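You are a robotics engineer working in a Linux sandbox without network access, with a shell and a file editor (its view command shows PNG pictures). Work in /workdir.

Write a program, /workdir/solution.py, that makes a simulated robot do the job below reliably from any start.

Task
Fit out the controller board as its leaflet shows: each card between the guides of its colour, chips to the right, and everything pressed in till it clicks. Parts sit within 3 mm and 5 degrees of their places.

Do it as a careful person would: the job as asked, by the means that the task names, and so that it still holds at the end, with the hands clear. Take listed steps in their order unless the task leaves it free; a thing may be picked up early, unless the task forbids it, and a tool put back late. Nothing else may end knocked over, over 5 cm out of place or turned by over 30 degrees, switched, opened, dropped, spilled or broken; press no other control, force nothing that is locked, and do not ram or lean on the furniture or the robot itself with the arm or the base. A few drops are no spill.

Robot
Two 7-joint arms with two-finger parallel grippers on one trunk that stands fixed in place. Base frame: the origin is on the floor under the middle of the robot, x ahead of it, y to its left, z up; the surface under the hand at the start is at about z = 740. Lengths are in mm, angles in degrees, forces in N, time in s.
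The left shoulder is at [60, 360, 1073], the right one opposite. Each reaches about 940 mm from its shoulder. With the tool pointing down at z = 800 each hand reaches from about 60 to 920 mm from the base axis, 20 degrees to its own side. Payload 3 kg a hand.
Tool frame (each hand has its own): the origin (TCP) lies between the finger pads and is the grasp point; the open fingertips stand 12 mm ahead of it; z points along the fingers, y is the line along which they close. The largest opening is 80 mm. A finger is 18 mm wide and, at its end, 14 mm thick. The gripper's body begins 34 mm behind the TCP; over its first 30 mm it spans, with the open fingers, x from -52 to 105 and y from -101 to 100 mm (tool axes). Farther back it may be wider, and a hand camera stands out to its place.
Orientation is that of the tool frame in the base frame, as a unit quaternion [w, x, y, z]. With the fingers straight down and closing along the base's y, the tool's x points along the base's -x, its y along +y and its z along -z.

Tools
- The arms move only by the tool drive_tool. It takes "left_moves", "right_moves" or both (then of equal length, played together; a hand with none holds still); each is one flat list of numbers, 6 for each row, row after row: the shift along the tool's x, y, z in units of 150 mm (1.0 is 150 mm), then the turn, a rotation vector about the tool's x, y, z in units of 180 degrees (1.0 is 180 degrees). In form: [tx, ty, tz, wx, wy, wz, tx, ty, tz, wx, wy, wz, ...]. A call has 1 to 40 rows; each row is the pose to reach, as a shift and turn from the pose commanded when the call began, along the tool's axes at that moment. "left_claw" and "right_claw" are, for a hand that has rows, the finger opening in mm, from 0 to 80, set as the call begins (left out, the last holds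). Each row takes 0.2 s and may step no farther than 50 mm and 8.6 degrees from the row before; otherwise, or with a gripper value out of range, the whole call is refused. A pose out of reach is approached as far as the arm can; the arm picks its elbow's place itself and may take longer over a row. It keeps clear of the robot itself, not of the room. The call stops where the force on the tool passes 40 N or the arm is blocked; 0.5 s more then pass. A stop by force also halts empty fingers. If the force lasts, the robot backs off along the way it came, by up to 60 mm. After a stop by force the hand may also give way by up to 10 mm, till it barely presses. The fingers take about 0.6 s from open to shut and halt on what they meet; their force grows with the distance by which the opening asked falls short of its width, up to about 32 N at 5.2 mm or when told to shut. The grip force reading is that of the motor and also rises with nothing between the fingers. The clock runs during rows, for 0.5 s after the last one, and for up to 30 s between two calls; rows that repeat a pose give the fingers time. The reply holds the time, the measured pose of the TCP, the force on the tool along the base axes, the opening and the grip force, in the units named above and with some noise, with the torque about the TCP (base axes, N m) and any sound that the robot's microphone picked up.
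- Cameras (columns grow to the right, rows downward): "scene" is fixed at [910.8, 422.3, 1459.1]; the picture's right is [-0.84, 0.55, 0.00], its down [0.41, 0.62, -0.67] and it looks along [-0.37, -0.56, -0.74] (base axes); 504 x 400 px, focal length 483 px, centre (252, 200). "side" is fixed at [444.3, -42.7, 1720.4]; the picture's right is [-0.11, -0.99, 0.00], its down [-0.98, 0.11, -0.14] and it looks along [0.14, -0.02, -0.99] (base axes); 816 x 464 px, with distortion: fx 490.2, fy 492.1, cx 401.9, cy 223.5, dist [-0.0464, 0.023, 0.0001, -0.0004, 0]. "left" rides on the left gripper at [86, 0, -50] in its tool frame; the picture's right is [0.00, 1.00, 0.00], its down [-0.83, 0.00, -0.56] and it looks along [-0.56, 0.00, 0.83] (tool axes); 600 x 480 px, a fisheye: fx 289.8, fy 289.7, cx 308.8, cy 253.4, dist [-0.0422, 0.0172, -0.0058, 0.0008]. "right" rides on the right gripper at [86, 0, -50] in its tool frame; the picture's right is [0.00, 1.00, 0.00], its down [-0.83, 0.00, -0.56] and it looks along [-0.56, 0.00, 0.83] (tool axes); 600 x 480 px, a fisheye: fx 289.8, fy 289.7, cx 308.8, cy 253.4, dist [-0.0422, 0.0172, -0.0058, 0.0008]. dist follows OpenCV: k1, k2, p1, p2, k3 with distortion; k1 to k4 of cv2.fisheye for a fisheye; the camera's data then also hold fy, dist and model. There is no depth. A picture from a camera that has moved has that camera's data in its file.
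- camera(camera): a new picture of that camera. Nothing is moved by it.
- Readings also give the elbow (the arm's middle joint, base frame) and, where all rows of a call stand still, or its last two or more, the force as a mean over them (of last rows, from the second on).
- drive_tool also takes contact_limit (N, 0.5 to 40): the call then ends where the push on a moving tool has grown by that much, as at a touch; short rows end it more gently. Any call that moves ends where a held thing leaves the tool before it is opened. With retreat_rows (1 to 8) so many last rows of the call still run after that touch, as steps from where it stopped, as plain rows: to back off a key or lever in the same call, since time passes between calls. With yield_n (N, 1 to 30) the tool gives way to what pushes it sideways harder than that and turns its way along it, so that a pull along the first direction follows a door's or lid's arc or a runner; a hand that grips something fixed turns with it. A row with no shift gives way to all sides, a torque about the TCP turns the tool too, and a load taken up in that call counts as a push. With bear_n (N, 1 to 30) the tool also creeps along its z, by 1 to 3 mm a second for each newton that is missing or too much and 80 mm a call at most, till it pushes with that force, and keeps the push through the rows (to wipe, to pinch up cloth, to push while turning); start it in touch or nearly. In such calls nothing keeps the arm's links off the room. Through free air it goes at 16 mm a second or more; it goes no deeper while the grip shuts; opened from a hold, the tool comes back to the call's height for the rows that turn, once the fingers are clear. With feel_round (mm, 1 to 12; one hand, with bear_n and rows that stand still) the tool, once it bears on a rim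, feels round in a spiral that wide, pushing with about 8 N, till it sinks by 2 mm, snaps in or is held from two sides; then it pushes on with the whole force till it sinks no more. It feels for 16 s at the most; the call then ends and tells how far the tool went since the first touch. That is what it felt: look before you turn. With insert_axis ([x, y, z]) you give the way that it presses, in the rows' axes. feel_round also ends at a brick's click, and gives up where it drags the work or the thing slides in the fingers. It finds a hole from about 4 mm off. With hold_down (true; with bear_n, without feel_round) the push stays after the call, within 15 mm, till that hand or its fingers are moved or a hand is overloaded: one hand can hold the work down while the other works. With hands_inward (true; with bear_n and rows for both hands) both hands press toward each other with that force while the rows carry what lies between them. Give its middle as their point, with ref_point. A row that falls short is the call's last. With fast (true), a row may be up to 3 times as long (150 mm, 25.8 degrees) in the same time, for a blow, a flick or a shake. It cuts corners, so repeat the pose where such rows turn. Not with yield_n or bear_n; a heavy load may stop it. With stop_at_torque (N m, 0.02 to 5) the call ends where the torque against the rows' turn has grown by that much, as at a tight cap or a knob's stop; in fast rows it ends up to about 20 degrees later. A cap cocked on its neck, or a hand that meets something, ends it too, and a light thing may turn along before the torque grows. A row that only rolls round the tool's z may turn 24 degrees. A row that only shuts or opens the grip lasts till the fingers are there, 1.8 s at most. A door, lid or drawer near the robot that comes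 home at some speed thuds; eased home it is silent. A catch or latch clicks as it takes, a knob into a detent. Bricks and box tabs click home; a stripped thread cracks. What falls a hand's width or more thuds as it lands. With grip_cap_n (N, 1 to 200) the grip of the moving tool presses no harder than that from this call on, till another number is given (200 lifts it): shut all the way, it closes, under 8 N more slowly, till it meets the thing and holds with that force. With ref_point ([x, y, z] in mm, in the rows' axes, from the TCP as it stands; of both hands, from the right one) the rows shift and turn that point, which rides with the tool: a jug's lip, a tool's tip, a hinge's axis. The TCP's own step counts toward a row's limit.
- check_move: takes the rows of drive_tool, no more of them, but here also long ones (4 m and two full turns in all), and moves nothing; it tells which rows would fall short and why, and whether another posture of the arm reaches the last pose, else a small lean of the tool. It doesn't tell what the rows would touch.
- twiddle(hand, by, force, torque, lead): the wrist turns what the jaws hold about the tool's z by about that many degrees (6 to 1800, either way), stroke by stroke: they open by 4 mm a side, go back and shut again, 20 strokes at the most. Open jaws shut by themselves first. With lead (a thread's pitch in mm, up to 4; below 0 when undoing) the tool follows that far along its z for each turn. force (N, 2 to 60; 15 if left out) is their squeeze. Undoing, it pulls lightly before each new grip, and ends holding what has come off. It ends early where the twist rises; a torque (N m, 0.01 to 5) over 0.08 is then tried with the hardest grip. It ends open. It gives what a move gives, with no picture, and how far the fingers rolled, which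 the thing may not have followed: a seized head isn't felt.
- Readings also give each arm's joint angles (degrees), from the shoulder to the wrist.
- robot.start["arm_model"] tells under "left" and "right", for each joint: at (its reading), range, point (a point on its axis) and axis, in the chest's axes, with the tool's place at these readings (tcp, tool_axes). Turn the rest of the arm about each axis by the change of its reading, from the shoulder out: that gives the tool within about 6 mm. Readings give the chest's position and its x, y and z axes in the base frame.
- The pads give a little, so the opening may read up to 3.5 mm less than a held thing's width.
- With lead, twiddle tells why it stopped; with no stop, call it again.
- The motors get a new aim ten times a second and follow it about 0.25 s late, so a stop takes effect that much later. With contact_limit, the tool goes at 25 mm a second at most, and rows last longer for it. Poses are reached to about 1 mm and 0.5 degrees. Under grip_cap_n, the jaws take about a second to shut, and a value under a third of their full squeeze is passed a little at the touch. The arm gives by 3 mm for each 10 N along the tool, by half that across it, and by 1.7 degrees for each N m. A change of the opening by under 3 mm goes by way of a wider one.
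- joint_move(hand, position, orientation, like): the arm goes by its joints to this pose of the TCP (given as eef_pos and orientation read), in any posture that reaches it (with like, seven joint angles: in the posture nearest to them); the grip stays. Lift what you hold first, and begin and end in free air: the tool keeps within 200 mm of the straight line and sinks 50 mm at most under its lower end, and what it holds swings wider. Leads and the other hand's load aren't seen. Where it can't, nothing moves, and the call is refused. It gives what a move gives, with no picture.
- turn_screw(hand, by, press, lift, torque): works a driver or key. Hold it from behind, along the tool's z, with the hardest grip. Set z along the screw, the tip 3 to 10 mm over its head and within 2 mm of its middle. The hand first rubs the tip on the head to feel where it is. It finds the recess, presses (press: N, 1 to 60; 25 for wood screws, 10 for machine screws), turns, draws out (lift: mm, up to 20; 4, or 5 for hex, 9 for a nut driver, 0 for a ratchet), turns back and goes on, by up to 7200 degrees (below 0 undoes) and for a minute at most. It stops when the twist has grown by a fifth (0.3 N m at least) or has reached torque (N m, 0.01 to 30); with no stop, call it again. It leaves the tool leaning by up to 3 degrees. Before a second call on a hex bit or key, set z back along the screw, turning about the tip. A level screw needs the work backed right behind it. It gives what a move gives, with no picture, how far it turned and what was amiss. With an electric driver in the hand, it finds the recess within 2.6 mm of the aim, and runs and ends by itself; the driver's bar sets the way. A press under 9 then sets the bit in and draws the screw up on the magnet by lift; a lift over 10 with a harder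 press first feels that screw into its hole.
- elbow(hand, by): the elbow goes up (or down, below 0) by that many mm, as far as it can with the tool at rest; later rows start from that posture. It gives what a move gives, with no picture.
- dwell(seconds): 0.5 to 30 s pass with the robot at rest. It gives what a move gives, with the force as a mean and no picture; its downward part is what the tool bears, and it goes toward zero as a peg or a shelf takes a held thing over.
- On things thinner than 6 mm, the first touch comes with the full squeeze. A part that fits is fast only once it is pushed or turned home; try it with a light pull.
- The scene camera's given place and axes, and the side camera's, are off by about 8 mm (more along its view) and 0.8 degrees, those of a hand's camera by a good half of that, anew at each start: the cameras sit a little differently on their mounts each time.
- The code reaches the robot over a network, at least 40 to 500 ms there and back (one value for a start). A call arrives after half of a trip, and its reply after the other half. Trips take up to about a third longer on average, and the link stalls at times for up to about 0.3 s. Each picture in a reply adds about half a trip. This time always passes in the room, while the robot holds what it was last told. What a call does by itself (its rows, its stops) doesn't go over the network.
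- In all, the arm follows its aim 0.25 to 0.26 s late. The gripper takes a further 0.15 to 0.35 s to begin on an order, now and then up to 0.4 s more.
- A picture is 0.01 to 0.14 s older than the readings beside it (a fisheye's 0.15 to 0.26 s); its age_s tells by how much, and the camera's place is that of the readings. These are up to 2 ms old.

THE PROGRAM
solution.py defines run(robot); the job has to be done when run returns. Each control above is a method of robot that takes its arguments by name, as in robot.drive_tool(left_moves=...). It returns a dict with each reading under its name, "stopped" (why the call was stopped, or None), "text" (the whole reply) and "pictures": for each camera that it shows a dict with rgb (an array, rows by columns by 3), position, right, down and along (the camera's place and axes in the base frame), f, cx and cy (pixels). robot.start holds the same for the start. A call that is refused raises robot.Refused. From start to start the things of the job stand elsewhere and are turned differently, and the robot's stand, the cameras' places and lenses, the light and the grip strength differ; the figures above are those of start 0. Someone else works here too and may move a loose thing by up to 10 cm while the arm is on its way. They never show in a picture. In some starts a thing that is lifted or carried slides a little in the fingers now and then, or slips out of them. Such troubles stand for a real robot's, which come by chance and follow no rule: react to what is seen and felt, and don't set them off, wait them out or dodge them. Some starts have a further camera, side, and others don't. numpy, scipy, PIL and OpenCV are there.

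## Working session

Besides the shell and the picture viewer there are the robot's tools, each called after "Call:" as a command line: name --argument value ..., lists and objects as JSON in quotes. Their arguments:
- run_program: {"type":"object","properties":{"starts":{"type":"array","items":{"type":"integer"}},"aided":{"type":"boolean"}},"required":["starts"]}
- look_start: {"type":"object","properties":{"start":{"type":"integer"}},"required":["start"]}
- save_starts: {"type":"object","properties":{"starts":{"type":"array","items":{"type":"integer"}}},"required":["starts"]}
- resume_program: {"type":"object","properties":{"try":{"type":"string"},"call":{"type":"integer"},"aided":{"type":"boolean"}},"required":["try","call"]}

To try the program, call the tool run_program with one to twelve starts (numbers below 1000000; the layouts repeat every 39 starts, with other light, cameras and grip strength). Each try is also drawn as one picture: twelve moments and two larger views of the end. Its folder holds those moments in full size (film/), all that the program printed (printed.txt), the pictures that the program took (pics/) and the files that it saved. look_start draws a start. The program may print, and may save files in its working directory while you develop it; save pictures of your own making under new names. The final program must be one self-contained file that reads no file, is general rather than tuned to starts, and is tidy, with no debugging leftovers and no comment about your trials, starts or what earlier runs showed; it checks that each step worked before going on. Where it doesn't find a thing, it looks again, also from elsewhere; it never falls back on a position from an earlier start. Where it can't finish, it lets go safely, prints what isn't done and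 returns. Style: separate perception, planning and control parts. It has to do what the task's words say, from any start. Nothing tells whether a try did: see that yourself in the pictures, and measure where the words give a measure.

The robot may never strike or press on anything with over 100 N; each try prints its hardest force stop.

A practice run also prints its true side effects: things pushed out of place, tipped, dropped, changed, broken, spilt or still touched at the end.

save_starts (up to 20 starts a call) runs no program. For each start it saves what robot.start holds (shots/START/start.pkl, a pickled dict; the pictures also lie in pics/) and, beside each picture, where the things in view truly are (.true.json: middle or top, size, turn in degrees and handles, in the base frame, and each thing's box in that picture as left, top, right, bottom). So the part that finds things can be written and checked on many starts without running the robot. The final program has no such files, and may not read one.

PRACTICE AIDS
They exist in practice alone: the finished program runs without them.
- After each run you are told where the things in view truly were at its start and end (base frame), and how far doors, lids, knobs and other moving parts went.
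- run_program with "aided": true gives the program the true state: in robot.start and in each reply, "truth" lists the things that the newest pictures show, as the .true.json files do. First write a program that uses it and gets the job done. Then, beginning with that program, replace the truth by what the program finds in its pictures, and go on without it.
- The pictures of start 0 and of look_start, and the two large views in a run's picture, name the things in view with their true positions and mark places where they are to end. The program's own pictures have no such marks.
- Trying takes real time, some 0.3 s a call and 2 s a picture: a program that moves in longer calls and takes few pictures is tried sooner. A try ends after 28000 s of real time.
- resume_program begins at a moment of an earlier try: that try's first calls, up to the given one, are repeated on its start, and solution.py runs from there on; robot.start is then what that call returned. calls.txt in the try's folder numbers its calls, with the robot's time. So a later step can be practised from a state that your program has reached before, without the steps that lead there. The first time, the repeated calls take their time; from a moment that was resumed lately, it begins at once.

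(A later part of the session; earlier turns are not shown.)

View /workdir/v/a.png

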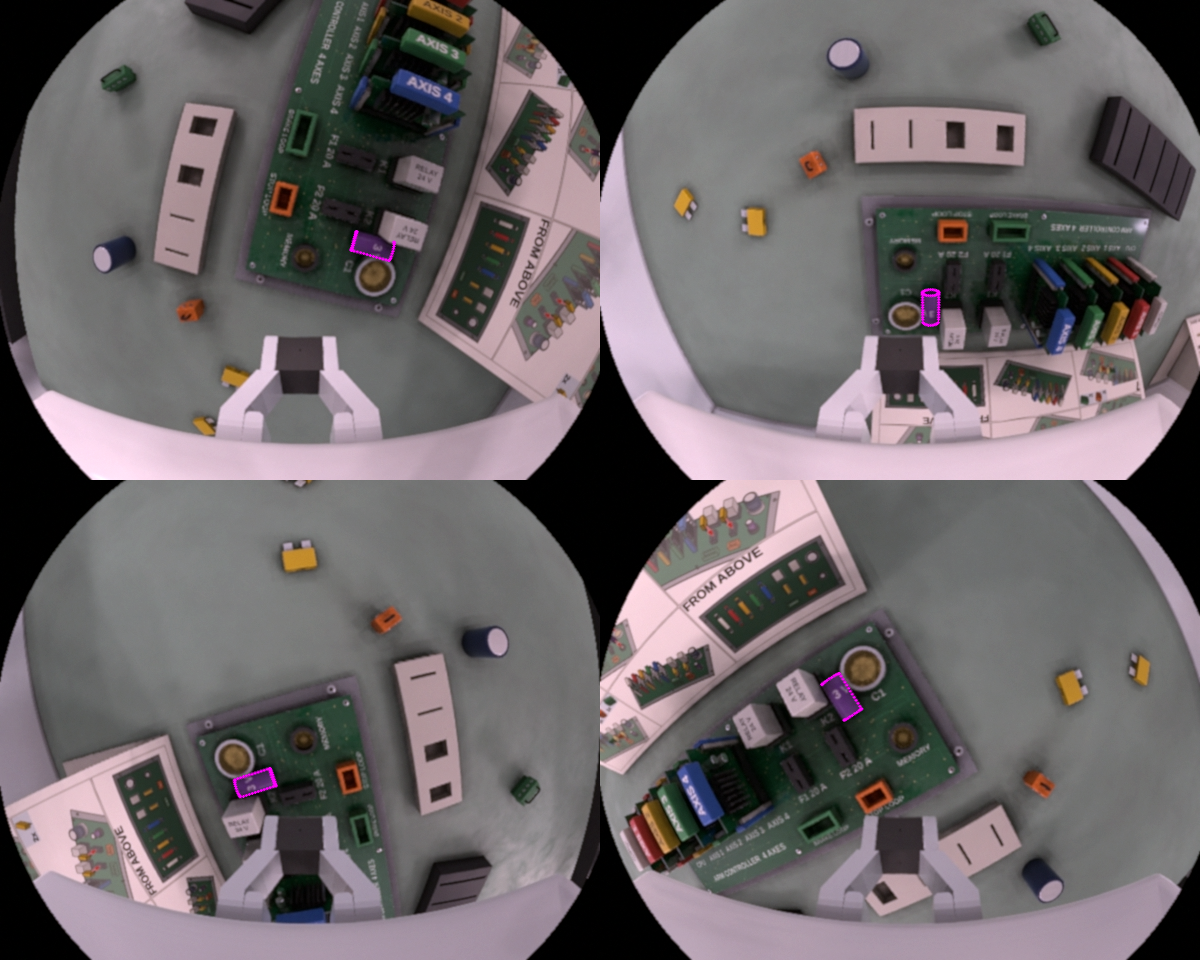

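```bash
cd /workdir && wc -l src/*.py && cat src/a_base.py src/b_shapes.py
```

```text
    87 src/a_base.py
   272 src/b_shapes.py
   126 src/c_view.py
    76 src/d_edges.py
   145 src/e_search.py
    82 src/f_calibrate.py
   208 src/g_scene.py
   263 src/k_motion.py
    59 src/kin_part.py
   198 src/l_plan.py
    81 src/p_arm.py
   232 src/q_job.py
   152 src/r_run.py
  1981 total
"""Fit out the controller board as its leaflet shows.

Lengths are in mm and angles in degrees; a pose is a 4 x 4 matrix in the base frame.
The file has four parts: the shapes of things, perception, planning and control.
"""
import itertools
import re
from dataclasses import dataclass
from functools import cached_property, lru_cache

import cv2
import numpy as np
from scipy.ndimage import gaussian_filter
from scipy.spatial import ConvexHull
from scipy.spatial.transform import Rotation

EX, EY, EZ = np.eye(3)
HANDS = ("right", "left")


def turn(vector):
    """The rotation matrices of rotation vectors."""
    vector = np.array(vector, float)
    flat = Rotation.from_rotvec(vector.reshape(-1, 3), degrees=True).as_matrix()
    return flat.reshape(vector.shape + (3,))


def turn_vector(matrix):
    """The rotation vectors of rotation matrices."""
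    m = np.asarray(matrix)[..., :3, :3]
    return Rotation.from_matrix(m.reshape(-1, 3, 3)).as_rotvec(degrees=True).reshape(m.shape[:-1])


def frame(position=(0, 0, 0), rotation=np.eye(3)):
    position, rotation = np.asarray(position, float), np.asarray(rotation, float)
    pose = np.zeros(np.broadcast_shapes(position.shape[:-1], rotation.shape[:-2]) + (4, 4))
    pose[..., :3, :3], pose[..., :3, 3], pose[..., 3, 3] = rotation, position, 1
    return pose


def yawed(position, yaw):
    return frame(position, turn(np.multiply.outer(yaw, EZ)))


def shifted(pose, shift):
    return frame(pose[..., :3, 3] + shift, pose[..., :3, :3])


def nudged(pose, change):
    """The pose after a shift and a turn along its own axes."""
    change = np.asarray(change, float)
    return pose @ frame(change[..., :3], turn(change[..., 3:]))


def difference(pose, other):
    """The shift and turn that nudge pose into other."""
    step = inverse(pose) @ other
    return np.concatenate([step[..., :3, 3], turn_vector(step)], -1)


def inverse(pose):
    back = np.swapaxes(pose[..., :3, :3], -1, -2)
    return frame(-(back @ pose[..., :3, 3:])[..., 0], back)


def carry(pose, points):
    """Points given in the pose's frame, expressed in the frame outside it."""
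    if np.ndim(points) == 1:
        return pose[..., :3, :3] @ np.asarray(points, float) + pose[..., :3, 3]
    return points @ np.swapaxes(pose[..., :3, :3], -1, -2) + pose[..., None, :3, 3]


def unit(vector):
    return vector / (np.linalg.norm(vector, axis=-1, keepdims=True) + 1e-12)


def grid(*axes):
    return np.stack(np.meshgrid(*axes, indexing="ij"), -1).reshape(-1, len(axes)).astype(float)


def spread(low, high, step):
    return np.linspace(low, high, int(np.ceil(abs(high - low) / step)) + 1)


def read_pose(reply, hand):
    w, x, y, z = reply[f"{hand}_orientation"]
    return frame(reply[f"{hand}_eef_pos"], Rotation.from_quat([x, y, z, w]).as_matrix())
# ======================================================================================
# Shapes: the things of the job and the hand, built of boxes and upright cylinders
# ======================================================================================

TABLE = 740.0

# Each material's red, green and blue as multiples of the table's, and how much darker and brighter it may look.
COLOURS = {
    "table": (1.04, 1.04, 1.04, 0.30, 0.15), "circuit": (0.44, 0.60, 0.52, 0.50, 0.20),
    "black": (0.42, 0.38, 0.42, 0.90, 0.25), "white": (1.52, 1.34, 1.42, 0.40, 0.25),
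    "yellow": (1.69, 1.19, 0.39, 0.45, 0.20), "orange": (1.50, 0.69, 0.33, 0.45, 0.20),
    "red": (1.25, 0.37, 0.38, 0.45, 0.20), "green": (0.49, 0.84, 0.58, 0.45, 0.20),
    "blue": (0.37, 0.56, 1.08, 0.35, 0.20), "purple": (0.59, 0.33, 0.75, 0.40, 0.25),
    "navy": (0.25, 0.29, 0.48, 0.35, 0.20), "brass": (0.72, 0.56, 0.36, 0.40, 0.35),
}
MATERIALS = (*COLOURS, "unknown")
GROUND, CIRCUIT, UNKNOWN = map(MATERIALS.index, ("table", "circuit", "unknown"))
# A material, another that it is easily taken for, and how much that one counts for it.
LOOKALIKES = (("circuit", "green", 0.7), ("green", "circuit", 0.3), ("blue", "navy", 0.7), ("navy", "blue", 0.5),
              ("white", "black", 0.3), ("yellow", "brass", 0.5), ("brass", "yellow", 0.7))


@dataclass
class Solids:
    pose: np.ndarray
    half: np.ndarray
    round: np.ndarray
    material: np.ndarray

    def at(self, pose):
        return Solids(pose @ self.pose, self.half, self.round, self.material)

    def cast(self, origin, rays):
        """For rays from one point: how far the first solid is, and its material (-1 for none)."""
        offset = self.pose[:, :3, 3] - origin
        clear = (offset ** 2).sum(1) - (self.half ** 2).sum(1)
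        ray, solid = np.nonzero(rays @ offset.T > np.where(clear > 0, np.sqrt(np.abs(clear)), -np.inf))
        start = -np.einsum("si,sij->sj", offset, self.pose[:, :3, :3])
        way = np.einsum("ni,nij->nj", rays[ray], self.pose[solid, :3, :3])
        reach = pierce(start[solid], way, self.half[solid], self.round[solid])
        hits = np.flatnonzero(np.isfinite(reach))
        hits = hits[np.argsort(-reach[hits])]
        distance, material = np.full(len(rays), np.inf), np.full(len(rays), -1)
        distance[ray[hits]], material[ray[hits]] = reach[hits], self.material[solid[hits]]
        return distance, material

    def contains(self, point):
        return (np.abs(carry(inverse(self.pose), point)) < self.half).all(1).any()

    def lattice(self, step, inset=0.0, skin=False):
        """Points that fill the solids or cover their skin, and each point's material."""
        points, materials = [], []
        for pose, half, is_round, material in zip(self.pose, self.half, self.round, self.material):
            half = np.maximum(half - inset, 0)
            local = grid(*(spread(-h, h, step) for h in half))
            if skin:
                local = local[(np.abs(local) >= half - 1e-6).any(1)]
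            if is_round:
                local[:, :2] = unit(local[:, :2]) * np.abs(local[:, :2]).max(1, keepdims=True)
            points.append(carry(pose, local))
            materials.append(np.full(len(local), material))
        return np.vstack(points), np.concatenate(materials)

    def surface(self, count):
        """About so many points spread evenly over the faces: place, normal times area, and material."""
        areas = 4 * self.half.prod(1, keepdims=True) / self.half * np.where(self.round, np.pi / 4, 1)[:, None]
        ends = np.cumsum(np.repeat(areas, 2))
        face = np.searchsorted(ends, (np.arange(count) + 0.5) / count * ends[-1])
        solid, normals = face // 6, np.eye(3)[face // 2 % 3] * (face % 2 * 2 - 1)[:, None]
        local = np.where(normals, normals, np.outer(np.arange(count), [0.8192, 0.6710, 0.5497]) % 1 * 2 - 1)
        rounded = self.round[solid]
        local[rounded, :2] = unit(local[rounded, :2]) * np.abs(local[rounded, :2]).max(1, keepdims=True)
        normals = np.where((rounded & (normals[:, 2] == 0))[:, None], local * [1, 1, 0], normals)
        points, normals = ((self.pose[solid, :3, :3] @ v[..., None])[..., 0] for v in (local * self.half[solid], normals))
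        return points + self.pose[solid, :3, 3], normals * ends[-1] / count, self.material[solid]

    def outline(self, step):
        """Points on the edges: place, direction, the normals of both faces, material and smoothness."""
        rows = []
        for pose, half, is_round, material in zip(self.pose, self.half, self.round, self.material):
            local = []
            if is_round:
                for angle in range(0, 360, 15):
                    out, before, after = turn(np.outer([angle, angle - 7.5, angle + 7.5], EZ)) @ EX
                    local += [(out * half + up * half, np.cross(EZ, out), out, up, 0) for up in (EZ, -EZ)]
                    local += [(out * half + z * EZ, EZ, before, after, 1) for z in stations(half[2], step)]
            else:
                for i, a, b in itertools.product(range(3), (-1, 1), (-1, 1)):
                    along, first, second = np.roll(np.eye(3), -i, 0) * [[1], [a], [b]]
                    local += [((first + second) * half + s * along, along, first, second, 0)
                              for s in stations(half[i], step)]
            rows += [[*carry(pose, point), *(np.array(ways) @ pose[:3, :3].T).ravel(), material, smooth]
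                     for point, *ways, smooth in local]
        return np.array(rows)


def stations(half, step):
    """Places along an edge, short of its corners."""
    if half < 2:
        return []
    count = int(np.ceil((2 * half - 2) / step))
    return (np.arange(count) + 0.5) / count * (2 * half - 2) - half + 1


def pierce(start, way, half, is_round):
    """How far rays go before they enter a box or cylinder, all in that solid's own frame."""
    way = np.where(np.abs(way) < 1e-9, 1e-9, way)
    middle, span = -start / way, half / np.abs(way)
    enter, leave = (middle - span).max(-1), (middle + span).min(-1)
    square = (way[..., :2] ** 2).sum(-1)
    middle = -(start * way)[..., :2].sum(-1) / square
    room = half[..., 0] ** 2 - ((start + middle[..., None] * way)[..., :2] ** 2).sum(-1)
    span = np.sign(room) * np.sqrt(np.abs(room) / square)
    enter = np.where(is_round, np.maximum(enter, middle - span), enter)
    leave = np.where(is_round, np.minimum(leave, middle + span), leave)
    return np.where((enter < leave) & (enter > 0), enter, np.inf)


def box(material, size, heights, at=(0, 0), is_round=False):
    return Solids(frame([[*at, np.mean(heights)]]), np.array([[*size, heights[1] - heights[0]]]) / 2,
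                  np.array([is_round]), np.array([MATERIALS.index(material)]))


def cylinder(material, radius, heights, at=(0, 0)):
    return box(material, (2 * radius, 2 * radius), heights, at, True)


def hole(size, height, at, is_round=False, material="black"):
    """An opening in a face at this height, as the eye sees it."""
    return box(material, size, (height - 0.1, height + 0.1), at, is_round)


def rim(material, size, width, height):
    """A flat frame, so wide, around a rectangle."""
    (x, y), heights = size, (height - 1, height)
    return [box(material, (width, y), heights, (side * (x + width) / 2, 0)) for side in (-1, 1)] + [
        box(material, (x, width), heights, (0, side * (y + width) / 2)) for side in (-1, 1)]


def join(groups):
    return Solids(*(np.concatenate(values) for values in zip(*(vars(group).values() for group in groups))))


UPRIGHT, INVERTED = (0, 0, 0), (180, 0, 0)
ON_FACE, ON_BACK, ON_END = (90, 0, 0), (-90, 0, 0), (0, 90, 0)
WAYS = unit(np.array([way for way in grid(*[range(-2, 3)] * 3) if np.abs(way).max() == 2]))


class Shape:
    """A rigid thing. Its frame lies under its middle, with z upward and x along its longer side.

    The first solid is the one to grip. A turn about z by 360 / turns leaves the shape as it is.
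    """

    def __init__(self, solids, turns=1, rests=(UPRIGHT,), entry=0.0, step=3.0):
        self.solids, self.turns, self.entry = join(solids), turns, entry
        self.body, self.half = self.solids.pose[0, :3, 3], self.solids.half[0]
        self.colour = self.solids.material[0]
        self.edges = self.solids.outline(step)
        self.skin = self.solids.lattice(max(step, 4), skin=True)[0]
        self.corners = self.skin[ConvexHull(self.skin).vertices]
        self.height = round(self.skin[:, 2].max())
        self.rests = frame(rotation=turn(rests))
        self.spins = yawed((0, 0, 0), np.arange(turns) * 360 / turns)

    @cached_property
    def patches(self):
        """Bits of the skin: place, normal times area, material, and from which of the WAYS each is seen."""
        points, normals, materials = self.solids.surface(600)
        seen = np.transpose([self.solids.cast(eye, unit(points - eye))[0] > np.linalg.norm(points - eye, axis=1) - 0.05
                             for eye in WAYS * 2000])
        kept = np.flatnonzero(seen.any(1))
        kept = kept[np.linspace(0, len(kept) - 1, 240).astype(int)]
        return points[kept], normals[kept] * seen.any(1).sum() / 240, materials[kept], (seen[kept] | (normals[kept] @ WAYS.T < 0)).T

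    def clearance(self, poses):
        """How high the lowest point is above the table."""
        return (poses[..., 2, :3] @ self.corners.T).min(-1) + poses[..., 2, 3] - TABLE

    def resting(self, rest, place, yaw):
        """The pose on the table, with the body over the place."""
        pose = yawed((*place, TABLE), yaw) @ rest @ frame(-self.body)
        return shifted(pose, -np.multiply.outer(self.clearance(pose), EZ))


def card_shape(colour):
    chips = [box("black", (30, 3), (28, 58), (0, -2.3))] if colour == "white" else [
        box("black", (32, 9), (28, 60), (-8, -5.3))]
    return Shape([box(colour, (44, 13), (69, 84)), box("circuit", (70, 1.6), (8, 70)),
                  box("brass", (36, 1.6), (0, 8), (-8.5, 0))] + chips, 1, (ON_FACE, ON_BACK), entry=44, step=4)


def plug_shape(colour, length, loop):
    return Shape([box(colour, (length, 14), (11, 28)), box(colour, (length - 3.5, 9.5), (0, 11)),
                  box("black", (loop, 3), (35, 38))]
                 + [box("black", (3, 3), (28, 35), (side * (loop - 3) / 2, 0)) for side in (-1, 1)],
                 2, (UPRIGHT, ON_FACE, ON_END), entry=10)


def can_shape(colour, radius, height):
    return Shape([cylinder(colour, radius, (0, height)), hole((1.7 * radius,) * 2, height, (0, 0), True, "white")],
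                 24, (UPRIGHT, ON_FACE, INVERTED), entry=10)


CARD_COLOURS = ("white", "red", "yellow", "green", "blue")
SHAPES = {f"{colour} card": card_shape(colour) for colour in CARD_COLOURS}
SHAPES.update({
    "relay": Shape([box("white", (28, 21), (11, 44))]
                   + [box("brass", (6, 1), (0, 11), at) for at in grid((-8.5, 8.5), (-7, 7))],
                   2, (UPRIGHT, ON_FACE, ON_END, INVERTED), entry=10.5),
    "memory cell": can_shape("purple", 8.5, 34),
    "capacitor": can_shape("navy", 15, 46),
    "fuse": Shape([box("yellow", (29, 9), (10, 30))]
                  + [box("white", (8, 1.2), (0, 10), (x, 0)) for x in (-8.5, 8.5)],
                  2, (ON_FACE, ON_END, INVERTED), entry=10.5),
    "orange plug": plug_shape("orange", 21, 11),
    "green plug": plug_shape("green", 33, 25),
})

CARD_SLOTS = [(18, 145 - 36 * i) for i in range(5)]
RELAY_SOCKETS, FUSE_SOCKETS = [(43, -48), (43, -95)], [(-6, -48), (-6, -95)]
CELL_SOCKET, CAPACITOR_SOCKET, ORANGE_SOCKET, GREEN_SOCKET = (-25, -143), (40, -143), (-55, -98), (-55, -40)

# The leaflet's steps: what goes in, and its pose on the board when it has clicked home.
STEPS = [(f"{colour} card", frame((*at, 15))) for colour, at in zip(CARD_COLOURS, CARD_SLOTS)]
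STEPS += [("relay", frame((*at, 15))) for at in RELAY_SOCKETS]
STEPS += [("memory cell", frame((*CELL_SOCKET, 13))), ("capacitor", frame((*CAPACITOR_SOCKET, 13)))]
STEPS += [("fuse", frame((*at, 15))) for at in FUSE_SOCKETS]
STEPS += [("orange plug", yawed((*ORANGE_SOCKET, 15), 90)), ("green plug", yawed((*GREEN_SOCKET, 15), 90))]


def board_shape():
    solids = [box("circuit", (150, 340), (9, 12)), box("black", (164, 364), (0, 4))]
    for colour, (x, y) in zip(CARD_COLOURS, CARD_SLOTS):
        solids += [box("black", (61, 9), (12, 24), (x, y))]
        solids += [box(colour, (4.5, 11), (12, 66), (x + dx, y)) for dx in (-38, 38)]
        solids += [box("white", (4, 4), (12, 66), at) for at in grid((-33.7, 33.7), (-3.5, 3.5)) + (x, y)]
    for at in RELAY_SOCKETS:
        solids += [box("black", (31, 25.5), (12, 25.4), at)]
    for at in FUSE_SOCKETS:
        solids += [box("black", (32, 13.5), (12, 25.4), at)]
    solids += [cylinder("black", 11.5, (12, 23), CELL_SOCKET), cylinder("white", 18.5, (12, 23), CAPACITOR_SOCKET),
               hole((30.6, 30.6), 23, CAPACITOR_SOCKET, True, "brass"),
               box("orange", (18, 26.5), (12, 25), ORANGE_SOCKET), hole((11, 19), 25, ORANGE_SOCKET),
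               box("green", (18, 38), (12, 25), GREEN_SOCKET), hole((11, 31), 25, GREEN_SOCKET)]
    return Shape(solids, step=6)


BLOCK_POCKETS, BLOCK_SLOTS = (58.75, 11.75), (-28.6, -62.7)
STAND_SLOTS, SLOT_FLOOR, CARD_LEAN = range(-72, 73, 36), 5, frame(rotation=turn(3 * EX))
LEAFLET_LEAN = frame(rotation=turn(27 * EY))
SHAPES.update({
    "board": board_shape(),
    "board's rim": Shape(rim("circuit", (110, 300), 20, 12) + rim("table", (168, 368), 12, 1), step=6),
    "block": Shape([box("white", (50, 157.4), (0, 15))] + [hole((25, 17), 15, (0, y)) for y in BLOCK_POCKETS]
                   + [hole((26.4, 2.6), 15, (0, y)) for y in BLOCK_SLOTS], step=5),
    "stand": Shape([box("black", (82, 180), (0, 27))], 2, step=6),
    "leaflet": Shape([box("unknown", (2, 420), (0, 297), (1, 0)).at(LEAFLET_LEAN)], step=12),
    "leaflet's foot": Shape([box("white", (1, 420), (0, 24)).at(LEAFLET_LEAN), box("table", (14, 420), (0, 1), (-7, 0))]
                            + [box("table", (50, 50), (0, 1), (30, y)) for y in (-235, 235)], step=6),
})


def hand_solids(opening):
    """The two fingers, and the rest of the hand, in the tool frame."""
    fingers = [box("unknown", (18, thick), heights, (0, side * (opening + thick) / 2)) for side in (-1, 1)
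               for thick, heights in ((14, (-3, 12)), (16, (-7, -3)), (18.5, (-11, -7)), (21.5, (-16, -11)),
                                      (25, (-34, -16)))]
    rest = [box("unknown", (44, 204), (-55, -34)), box("unknown", (64, 206), (-100, -55)),
            box("unknown", (26, 34), (-85, -46), (-40, 0)), box("unknown", (20, 32), (-85, -50), (88, 0)),
            box("unknown", (82, 32), (-95, -62), (71, 0)), cylinder("unknown", 50, (-150, -100))]
    return join(fingers), join(rest)
```

```bash
cd /workdir && cat src/c_view.py src/d_edges.py src/e_search.py
```

```text
# ======================================================================================
# Perception
# ======================================================================================

LEVELS, BRIGHTEST = 80, 3.2


def material_chances():
    """For each colour code, the chance that a pixel of that colour shows each material."""
    colour = (grid(*[np.arange(LEVELS)] * 3).astype(np.float32) + 0.5) ** 2 / LEVELS ** 2 * BRIGHTEST
    densities = []
    for *usual, darker, brighter in COLOURS.values():
        level = colour @ unit(np.float32(usual))
        variance = 0.02 ** 2 + ((0.012 + 0.06 * np.std(usual) / np.mean(usual)) * level) ** 2
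        hue = ((colour ** 2).sum(1) - level ** 2) / variance
        shade = np.log((level + 0.05) / (np.linalg.norm(usual) + 0.05))
        shade /= np.where(shade < 0, darker, brighter)
        scale = variance * (darker + brighter) * (level + 0.05)
        densities.append(np.float32((1 + hue / 4) ** -3 * (1 + shade ** 2 / 4) ** -2.5 / scale))
    densities = np.transpose(densities + [np.full(len(colour), 0.3, np.float32)])
    mix = np.eye(len(MATERIALS), dtype=np.float32)
    for material, lookalike, share in LOOKALIKES:
        mix[MATERIALS.index(lookalike), MATERIALS.index(material)] = share
    return densities / densities.sum(1, keepdims=True) @ mix


CHANCES = material_chances()


class Lens:
    """Directions to pixels and back, for a fisheye or a pinhole camera."""

    def __init__(self, picture):
        self.size = np.array(picture["rgb"].shape[1::-1])
        self.focal = np.array([picture["f"], picture.get("fy", picture["f"])])
        self.centre = np.array([picture["cx"], picture["cy"]])
        k = list(picture.get("dist", [0] * 5))
        fisheye = picture.get("model") == "fisheye"
        self.angles = np.linspace(0, 1.04 if fisheye else 0.85, 500)
        plain = self.angles if fisheye else np.tan(self.angles)
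        self.radii = plain * np.polyval((k if fisheye else k[:2])[::-1] + [1], plain ** 2)

    def project(self, points):
        """Pixels of points in the camera's frame; those out of the field of view land far outside."""
        aside = np.hypot(points[..., 0], points[..., 1]) + 1e-9
        radius = np.interp(np.arctan2(aside, points[..., 2]), self.angles, self.radii, right=50)
        return self.centre + self.focal * points[..., :2] * (radius / aside)[..., None]

    def rays(self, pixels):
        plane = (pixels - self.centre) / self.focal
        angle = np.interp(np.linalg.norm(plane, axis=-1, keepdims=True), self.radii, self.angles)
        return np.concatenate([unit(plane) * np.sin(angle), np.cos(angle)], -1)

    def shows(self, pixels, border=2):
        inside = (pixels >= border) & (pixels <= self.size - 1 - border)
        plane = (pixels - self.centre) / self.focal
        return inside[..., 0] & inside[..., 1] & (np.hypot(plane[..., 0], plane[..., 1]) < self.radii[-1])


class View:
    """One picture, the place it was taken from and the hand that stands in it."""

    def __init__(self, picture, camera, tool=None, opening=0.0, table_colour=None):
        self.camera, self.lens = camera, Lens(picture)
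        left, _, right = np.linalg.svd(np.transpose([picture["right"], picture["down"], picture["along"]]))
        self.pose = self.stated = frame(picture["position"], left @ right)
        self.hand = [] if tool is None else [hand_solids(opening - 1)[0].at(tool),
                                             box("unknown", (44, 204), (-55, -32)).at(tool)]
        self.rgb = np.ascontiguousarray(picture["rgb"], np.float32)
        self.table_colour = self.commonest_colour() if table_colour is None else table_colour
        self.rgb /= self.table_colour
        self.codes = self.encode(cv2.GaussianBlur(self.rgb, (0, 0), 0.6))
        self.depth = self.backdrop = None

    @property
    def eye(self):
        return self.pose[:3, 3]

    def project(self, points):
        return self.lens.project((points - self.eye) @ self.pose[:3, :3])

    def rays(self, pixels):
        return self.lens.rays(pixels) @ self.pose[:3, :3].T

    def colours(self, pixels):
        rows = pixels.reshape(len(pixels), -1, 2).astype(np.float32)
        found = cv2.remap(self.rgb, rows, None, cv2.INTER_CUBIC, borderMode=cv2.BORDER_REPLICATE)
        return found.reshape(pixels.shape[:-1] + (3,))

    def commonest_colour(self):
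        """The colour of the bare table."""
        pixels = self.project(grid(np.arange(300, 800, 10), np.arange(-450, 400, 10), [TABLE]))
        logs = np.log(self.colours(pixels[self.lens.shows(pixels)]).clip(0) + 1)
        hues = logs - logs.mean(1, keepdims=True)
        alike = np.linalg.norm(hues[::20, None] - hues, axis=-1) < 0.025
        return np.exp(np.median(logs[alike[alike.sum(1).argmax()]], 0)) - 1

    @staticmethod
    def encode(colours):
        levels = (np.sqrt(np.clip(colours / BRIGHTEST, 0, 0.999)) * LEVELS).astype(np.int32)
        return (levels[..., 0] * LEVELS + levels[..., 1]) * LEVELS + levels[..., 2]

    def cast(self, solids, rays):
        """What lies first along each ray, the table included: its distance and material."""
        ground = (TABLE - self.eye[2]) / np.minimum(rays[:, 2], -1e-6)
        if not solids + self.hand:
            return ground, np.full(len(rays), GROUND)
        distance, material = join(solids + self.hand).cast(self.eye, rays)
        return np.minimum(distance, ground), np.where(distance < ground, material, GROUND)

    def paint(self, solids, anew=False):
        """Add solids to the backdrop: what is known to stand in the picture, at every second pixel."""
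        pixels = grid(*(np.arange(0, size, 2) for size in self.lens.size))
        distance, material = self.cast(solids, self.rays(pixels))
        if not anew:
            material = np.where(distance < self.depth, material, self.backdrop)
            distance = np.minimum(distance, self.depth)
        self.depth, self.backdrop = distance.astype(np.float32), material.astype(np.int8)

    def read(self, points):
        """Each point's colour code, and the backdrop's material there: unknown where the point is hidden."""
        pixels = self.project(points)
        x, y = (np.clip(pixels[..., k] + 0.5, 0, self.lens.size[k] - 1).astype(np.int32) for k in (0, 1))
        cells = x // 2 * ((self.lens.size[1] + 1) // 2) + y // 2
        seen = self.lens.shows(pixels) & (((points - self.eye) ** 2).sum(-1) < (self.depth[cells] + 6) ** 2)
        return self.codes[y, x], np.where(seen, self.backdrop[cells], UNKNOWN)
class Edges:
    """The visible edge points of a shape, and how much the picture looks like each one along its normal."""

    def __init__(self, view, shape, pose, others, reach):
        edges, rotation, solids = shape.edges, pose[:3, :3], others + [shape.solids.at(pose)]
        points = carry(pose, edges[:, :3])
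        sight = points - view.eye
        first, second = (np.einsum("ni,ni->n", edges[:, k:k + 3] @ rotation.T, sight) < 0 for k in (6, 9))
        keep = np.where(edges[:, 13] > 0, first ^ second, first | second) & view.lens.shows(view.project(points), 6)
        keep[keep] = view.cast(solids, unit(sight[keep]))[0] > np.linalg.norm(sight[keep], axis=1) - 1
        self.points, self.rows, self.enough = points[keep], np.arange(keep.sum()), keep.sum() > 3
        if not self.enough:
            return
        pixels = view.project(self.points)
        motion = np.stack([view.project(self.points + 0.01 * axis) - pixels for axis in np.eye(3)], -1) / 0.01
        along = unit(np.einsum("nij,nj->ni", motion, edges[keep, 3:6] @ rotation.T))
        self.normal = along[:, ::-1] * [1, -1]
        self.gradient = np.einsum("ni,nij->nj", self.normal, motion)
        offsets = np.arange(-2 * reach - 5, 2 * reach + 6) / 2
        line = pixels[:, None] + offsets[:, None] * self.normal[:, None]
        profile = view.colours(line[:, :, None] + np.array([-0.7, 0.7])[:, None] * along[:, None, None]).mean(2)
        self.slope = np.linalg.norm(profile[:, 5:-3] - profile[:, 3:-5], axis=-1)
        contrast = self.slope / (np.linalg.norm(profile[:, 4:-4], axis=-1) + 0.4)
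        beside = view.rays(np.vstack([pixels - 1.5 * self.normal, pixels + 1.5 * self.normal]))
        sides = view.cast(solids, beside)[1].reshape(2, -1, 1)
        chance = np.where(sides == UNKNOWN, 0.6, CHANCES[view.encode(profile), sides])
        fitting = (chance[0, :, :-8] + 0.1) * (chance[1, :, 8:] + 0.1) * np.where(sides[0] == sides[1], 0.4, 1)
        self.strength, self.offsets = contrast / (contrast + 0.1) * fitting, offsets[4:-4]

    def rates(self, pivot):
        """How many pixels each point moves across its edge for shifts and turns along the pivot's axes."""
        turning = np.radians(np.cross(self.points - pivot[:3, 3], self.gradient))
        return np.hstack([self.gradient @ pivot[:3, :3], turning @ pivot[:3, :3]])

    def support(self, across):
        """For each set of offsets, how well the picture bears it out."""
        columns = np.rint(2 * (across - self.offsets[0])).astype(int).clip(0, len(self.offsets) - 1)
        return self.strength[self.rows, columns].sum(1)

    def match(self, near, sweep):
        """How many pixels off each edge is found, and a weight. The outline first slides by up to sweep pixels."""
        rows, slope = self.rows, self.slope
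        shifts = grid(*[np.arange(-sweep, sweep + 1)] * 2)
        across = shifts[np.linalg.norm(shifts, axis=1) <= sweep] @ self.normal.T
        expected = across[self.support(across).argmax()]
        crest = (slope[:, 1:-1] >= slope[:, :-2]) & (slope[:, 1:-1] > slope[:, 2:])
        worth = crest * self.strength[:, 1:-1] * np.exp(-((self.offsets[1:-1] - expected[:, None]) / near) ** 2)
        best = worth.argmax(1) + 1
        before, top, after = (slope[rows, best + k] for k in (-1, 0, 1))
        found = self.offsets[best] + np.clip((after - before) / (4 * (2 * top - before - after) + 1e-6), -0.25, 0.25)
        return found, self.strength[rows, best] * (worth.max(1) > 0.01) * (np.abs(found - expected) <= near)


def robust_step(rates, found, weight, offset, sigma, scale):
    """Least squares that shrugs off false matches and keeps the unknowns near their expected values."""
    residual = np.zeros(len(found))
    for _ in range(4):
        weighted = rates.T * (weight / (1 + (residual / scale) ** 2))
        step = np.linalg.solve(weighted @ rates + np.diag(sigma ** -2.0), weighted @ found - offset * sigma ** -2.0)
        residual = found - rates @ step
    return step


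def refine(views, shape, pose, others, sigma, stages=((4, 0), (3, 0), (2, 0), (2, 0))):
    """Fit a pose to the edges in the views; sigma is its doubt in shift and turn along the base's axes."""
    pivot = frame(carry(pose, shape.body))
    relative, change, sigma = inverse(pivot) @ pose, np.zeros(6), np.maximum(sigma, 1e-3)
    for near, sweep in stages:
        moved = nudged(pivot, change)
        seen = [Edges(view, shape, moved @ relative, others, near + sweep) for view in views]
        matches = [(edges.rates(frame(moved[:3, 3])), *edges.match(near, sweep)) for edges in seen if edges.enough]
        if not matches:
            break
        rates, found, weight = map(np.concatenate, zip(*matches))
        change += robust_step(rates, found, weight / 2, change, sigma, near / 3)
    return nudged(pivot, change) @ relative
# How freely a thing can shift and turn: lying on the table, standing in a slot, or anywhere.
ON_TABLE, IN_SLOT, ANY_WAY = np.array([[1, 1, 0, 0, 0, 4], [1, 1, 0.05, 0.1, 0.1, 1], [1, 1, 1, 4, 4, 4]])


def votes(views, material, points):
    """How much more the views speak for the material at each point than for the backdrop, from -1 to 1."""
    total, count = 0, 1
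    for view in views:
        codes, behind = view.read(points)
        tells = (behind != UNKNOWN) & (behind != material)
        total, count = total + tells * (CHANCES[codes, material] - CHANCES[codes, behind]), count + tells
    return total / count


def merit(views, shape, poses):
    """For each pose, the area of skin in square mm whose pixels the shape explains better than the backdrop."""
    points, normals, own, seen = shape.patches
    points, total = carry(poses, points), 0
    for view in views:
        way = unit(carry(inverse(poses), view.eye) - shape.body)
        area = (way @ normals.T).clip(0) * seen[(way @ WAYS.T).argmax(1)]
        codes, behind = view.read(points)
        gain = CHANCES[codes, own] - np.where(own == GROUND, 0.5, CHANCES[codes, behind])
        total = total + (area * gain * (behind != UNKNOWN)).sum(1)
    return total


def above_table(shape, poses):
    return shifted(poses, np.multiply.outer((-shape.clearance(poses)).clip(0), EZ))


def search(views, shape, poses, sigma, rounds=6, count=120):
    """Improve on the best of the poses by ever smaller random changes; returns the pose and its merit."""
    poses = above_table(shape, poses)
    random, scores = np.random.default_rng(0), merit(views, shape, poses)
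    for k in range(rounds):
        best = np.argsort(-scores)[:10]
        parents = poses[random.choice(best, count)]
        pivots = frame(carry(parents, shape.body))
        trials = nudged(pivots, random.normal(size=(count, 6)) * sigma * 0.7 ** k) @ inverse(pivots) @ parents
        trials = above_table(shape, trials)
        poses, scores = np.concatenate([poses[best], trials]), np.append(scores[best], merit(views, shape, trials))
    return poses[scores.argmax()], scores.max()


def agreement(views, shape, pose, others):
    """How much better the shape explains the pixels it covers than the backdrop does.

    Returns that gain, from -1 to 1, and the area in square mm that it is drawn from, over all views.
    """
    gain, area, skin = 0.0, 1e-6, carry(pose, shape.skin)
    for view in views:
        outline = view.project(skin)
        outline = outline[view.lens.shows(outline)]
        if len(outline) < 4:
            continue
        stride = int(np.sqrt(np.ptp(outline, axis=0).prod() / 1500)) + 1
        pixels = grid(*(np.arange(int(low), high, stride) for low, high in zip(outline.min(0), outline.max(0) + 1)))
        rays = view.rays(pixels)
        distance, material = shape.solids.at(pose).cast(view.eye, rays)
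        depth, behind = view.cast(others, rays)
        tells = (distance < depth + 0.5) & (behind != UNKNOWN) & (behind != material) & view.lens.shows(pixels)
        codes = view.codes[tuple(pixels[tells, ::-1].astype(int).T)]
        size = (distance[tells] * stride / view.lens.focal[0]) ** 2
        gain += size @ (CHANCES[codes, material[tells]] - CHANCES[codes, behind[tells]])
        area += size.sum()
    return gain / area, area


def nearest_views(views, place, count=7):
    """The views that show a place from closest by."""
    around = place + grid((-8, 8), (-8, 8), (0, 8))
    showing = [view for view in views if np.mean(view.read(around)[1] != UNKNOWN) > 0.3]
    return sorted(showing, key=lambda view: np.linalg.norm(view.eye - place))[:count]


def candidates(views, shape, low, high, count=4):
    """The places within a box where the views most speak for the shape's main colour."""
    axes = [np.arange(a, b, 6.0) for a, b in zip(low, high)]
    points = grid(*axes)
    volume = votes(views, shape.colour, points).reshape([len(axis) for axis in axes])
    volume = gaussian_filter(volume.clip(0), (0.8, 0.8, 0.6), mode="nearest").ravel()
    for _ in range(count):
        if volume.max() < 0.12:
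            return
        close = np.linalg.norm(points - points[volume.argmax()], axis=1) < 1.3 * np.linalg.norm(shape.half)
        yield np.average(points[close], 0, (volume[close] - 0.6 * volume.max()).clip(0))
        volume[close] = 0


def settled(shape, pose):
    """The pose of rest on the table that this pose nearly is, or None."""
    body = carry(pose, shape.body)
    for rest, spin in itertools.product(shape.rests, shape.spins):
        swing = pose @ spin @ inverse(rest)
        if swing[2, 2] > np.cos(np.radians(9 if shape.turns > 2 else 5)):
            resting = shape.resting(rest, body[:2], np.degrees(np.arctan2(swing[1, 0], swing[0, 0])))
            return resting if abs(carry(resting, shape.body) - body)[2] < 2 else None
    return None


def freedom(shape, pose):
    """How a thing that stays put in this pose may be off it."""
    if settled(shape, pose) is not None:
        return ON_TABLE
    return IN_SLOT if pose[2, 2] > 0.997 else ANY_WAY / 3


def best_of(views, shape, poses, others, favour):
    """The pose that agrees best with the views, each weighed by its favour, and its gain."""
    gains, areas = np.transpose([agreement(views, shape, pose, others) for pose in poses])
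    best = (gains * areas * favour).argmax()
    return poses[best], gains[best]


def polish(views, shape, pose, others):
    """The exact pose near a rough one."""
    pose = refine(views, shape, pose, others, 3 * ANY_WAY)
    resting = settled(shape, pose)
    if resting is None:
        return above_table(shape, pose)
    return refine(views, shape, resting, others, ON_TABLE, stages=((2, 0),) * 2)


def fit_at(views, shape, place, others):
    """The pose of a thing of this shape near a place, and its agreement with the views."""
    views = nearest_views(views, place)
    if not views:
        return None, -1
    size, starts = min(np.linalg.norm(shape.half) / 4, 15), []
    for yaws in np.split(np.arange(0, 360, 10), 4)[:max(4 // shape.turns, 1)]:
        starts += [(shape.resting(rest, place[:2], yaws), np.array([size, size, 0, 0, 0, 10])) for rest in shape.rests]
        if shape.entry:
            starts.append((yawed(place, yaws) @ frame(-shape.body), np.array([size, size, size, 2, 2, 10])))
    if shape.entry:
        tumbled = frame(place, Rotation.random(300, random_state=0).as_matrix())
        starts.append((tumbled @ frame(-shape.body), 4 * ANY_WAY))
    guesses = [search(views, shape, poses, sigma, rounds=3, count=50) + (sigma,) for poses, sigma in starts
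               if abs(carry(poses[0], shape.body)[2] - place[2]) < 20]
    guesses = [search(views, shape, pose[None], sigma * 0.6)
               for pose, _, sigma in sorted(guesses, key=lambda guess: -guess[1])[:4]]
    poses = [polish(views, shape, pose, others) for pose, score in guesses
             if score > 0.8 * max(other for _, other in guesses)]
    favour = [1 if settled(shape, pose) is None else 1.08 if pose[2, 2] < 0.9 else 1.15 for pose in poses]
    return best_of(views, shape, poses, others, favour) if poses else (None, -1)
```

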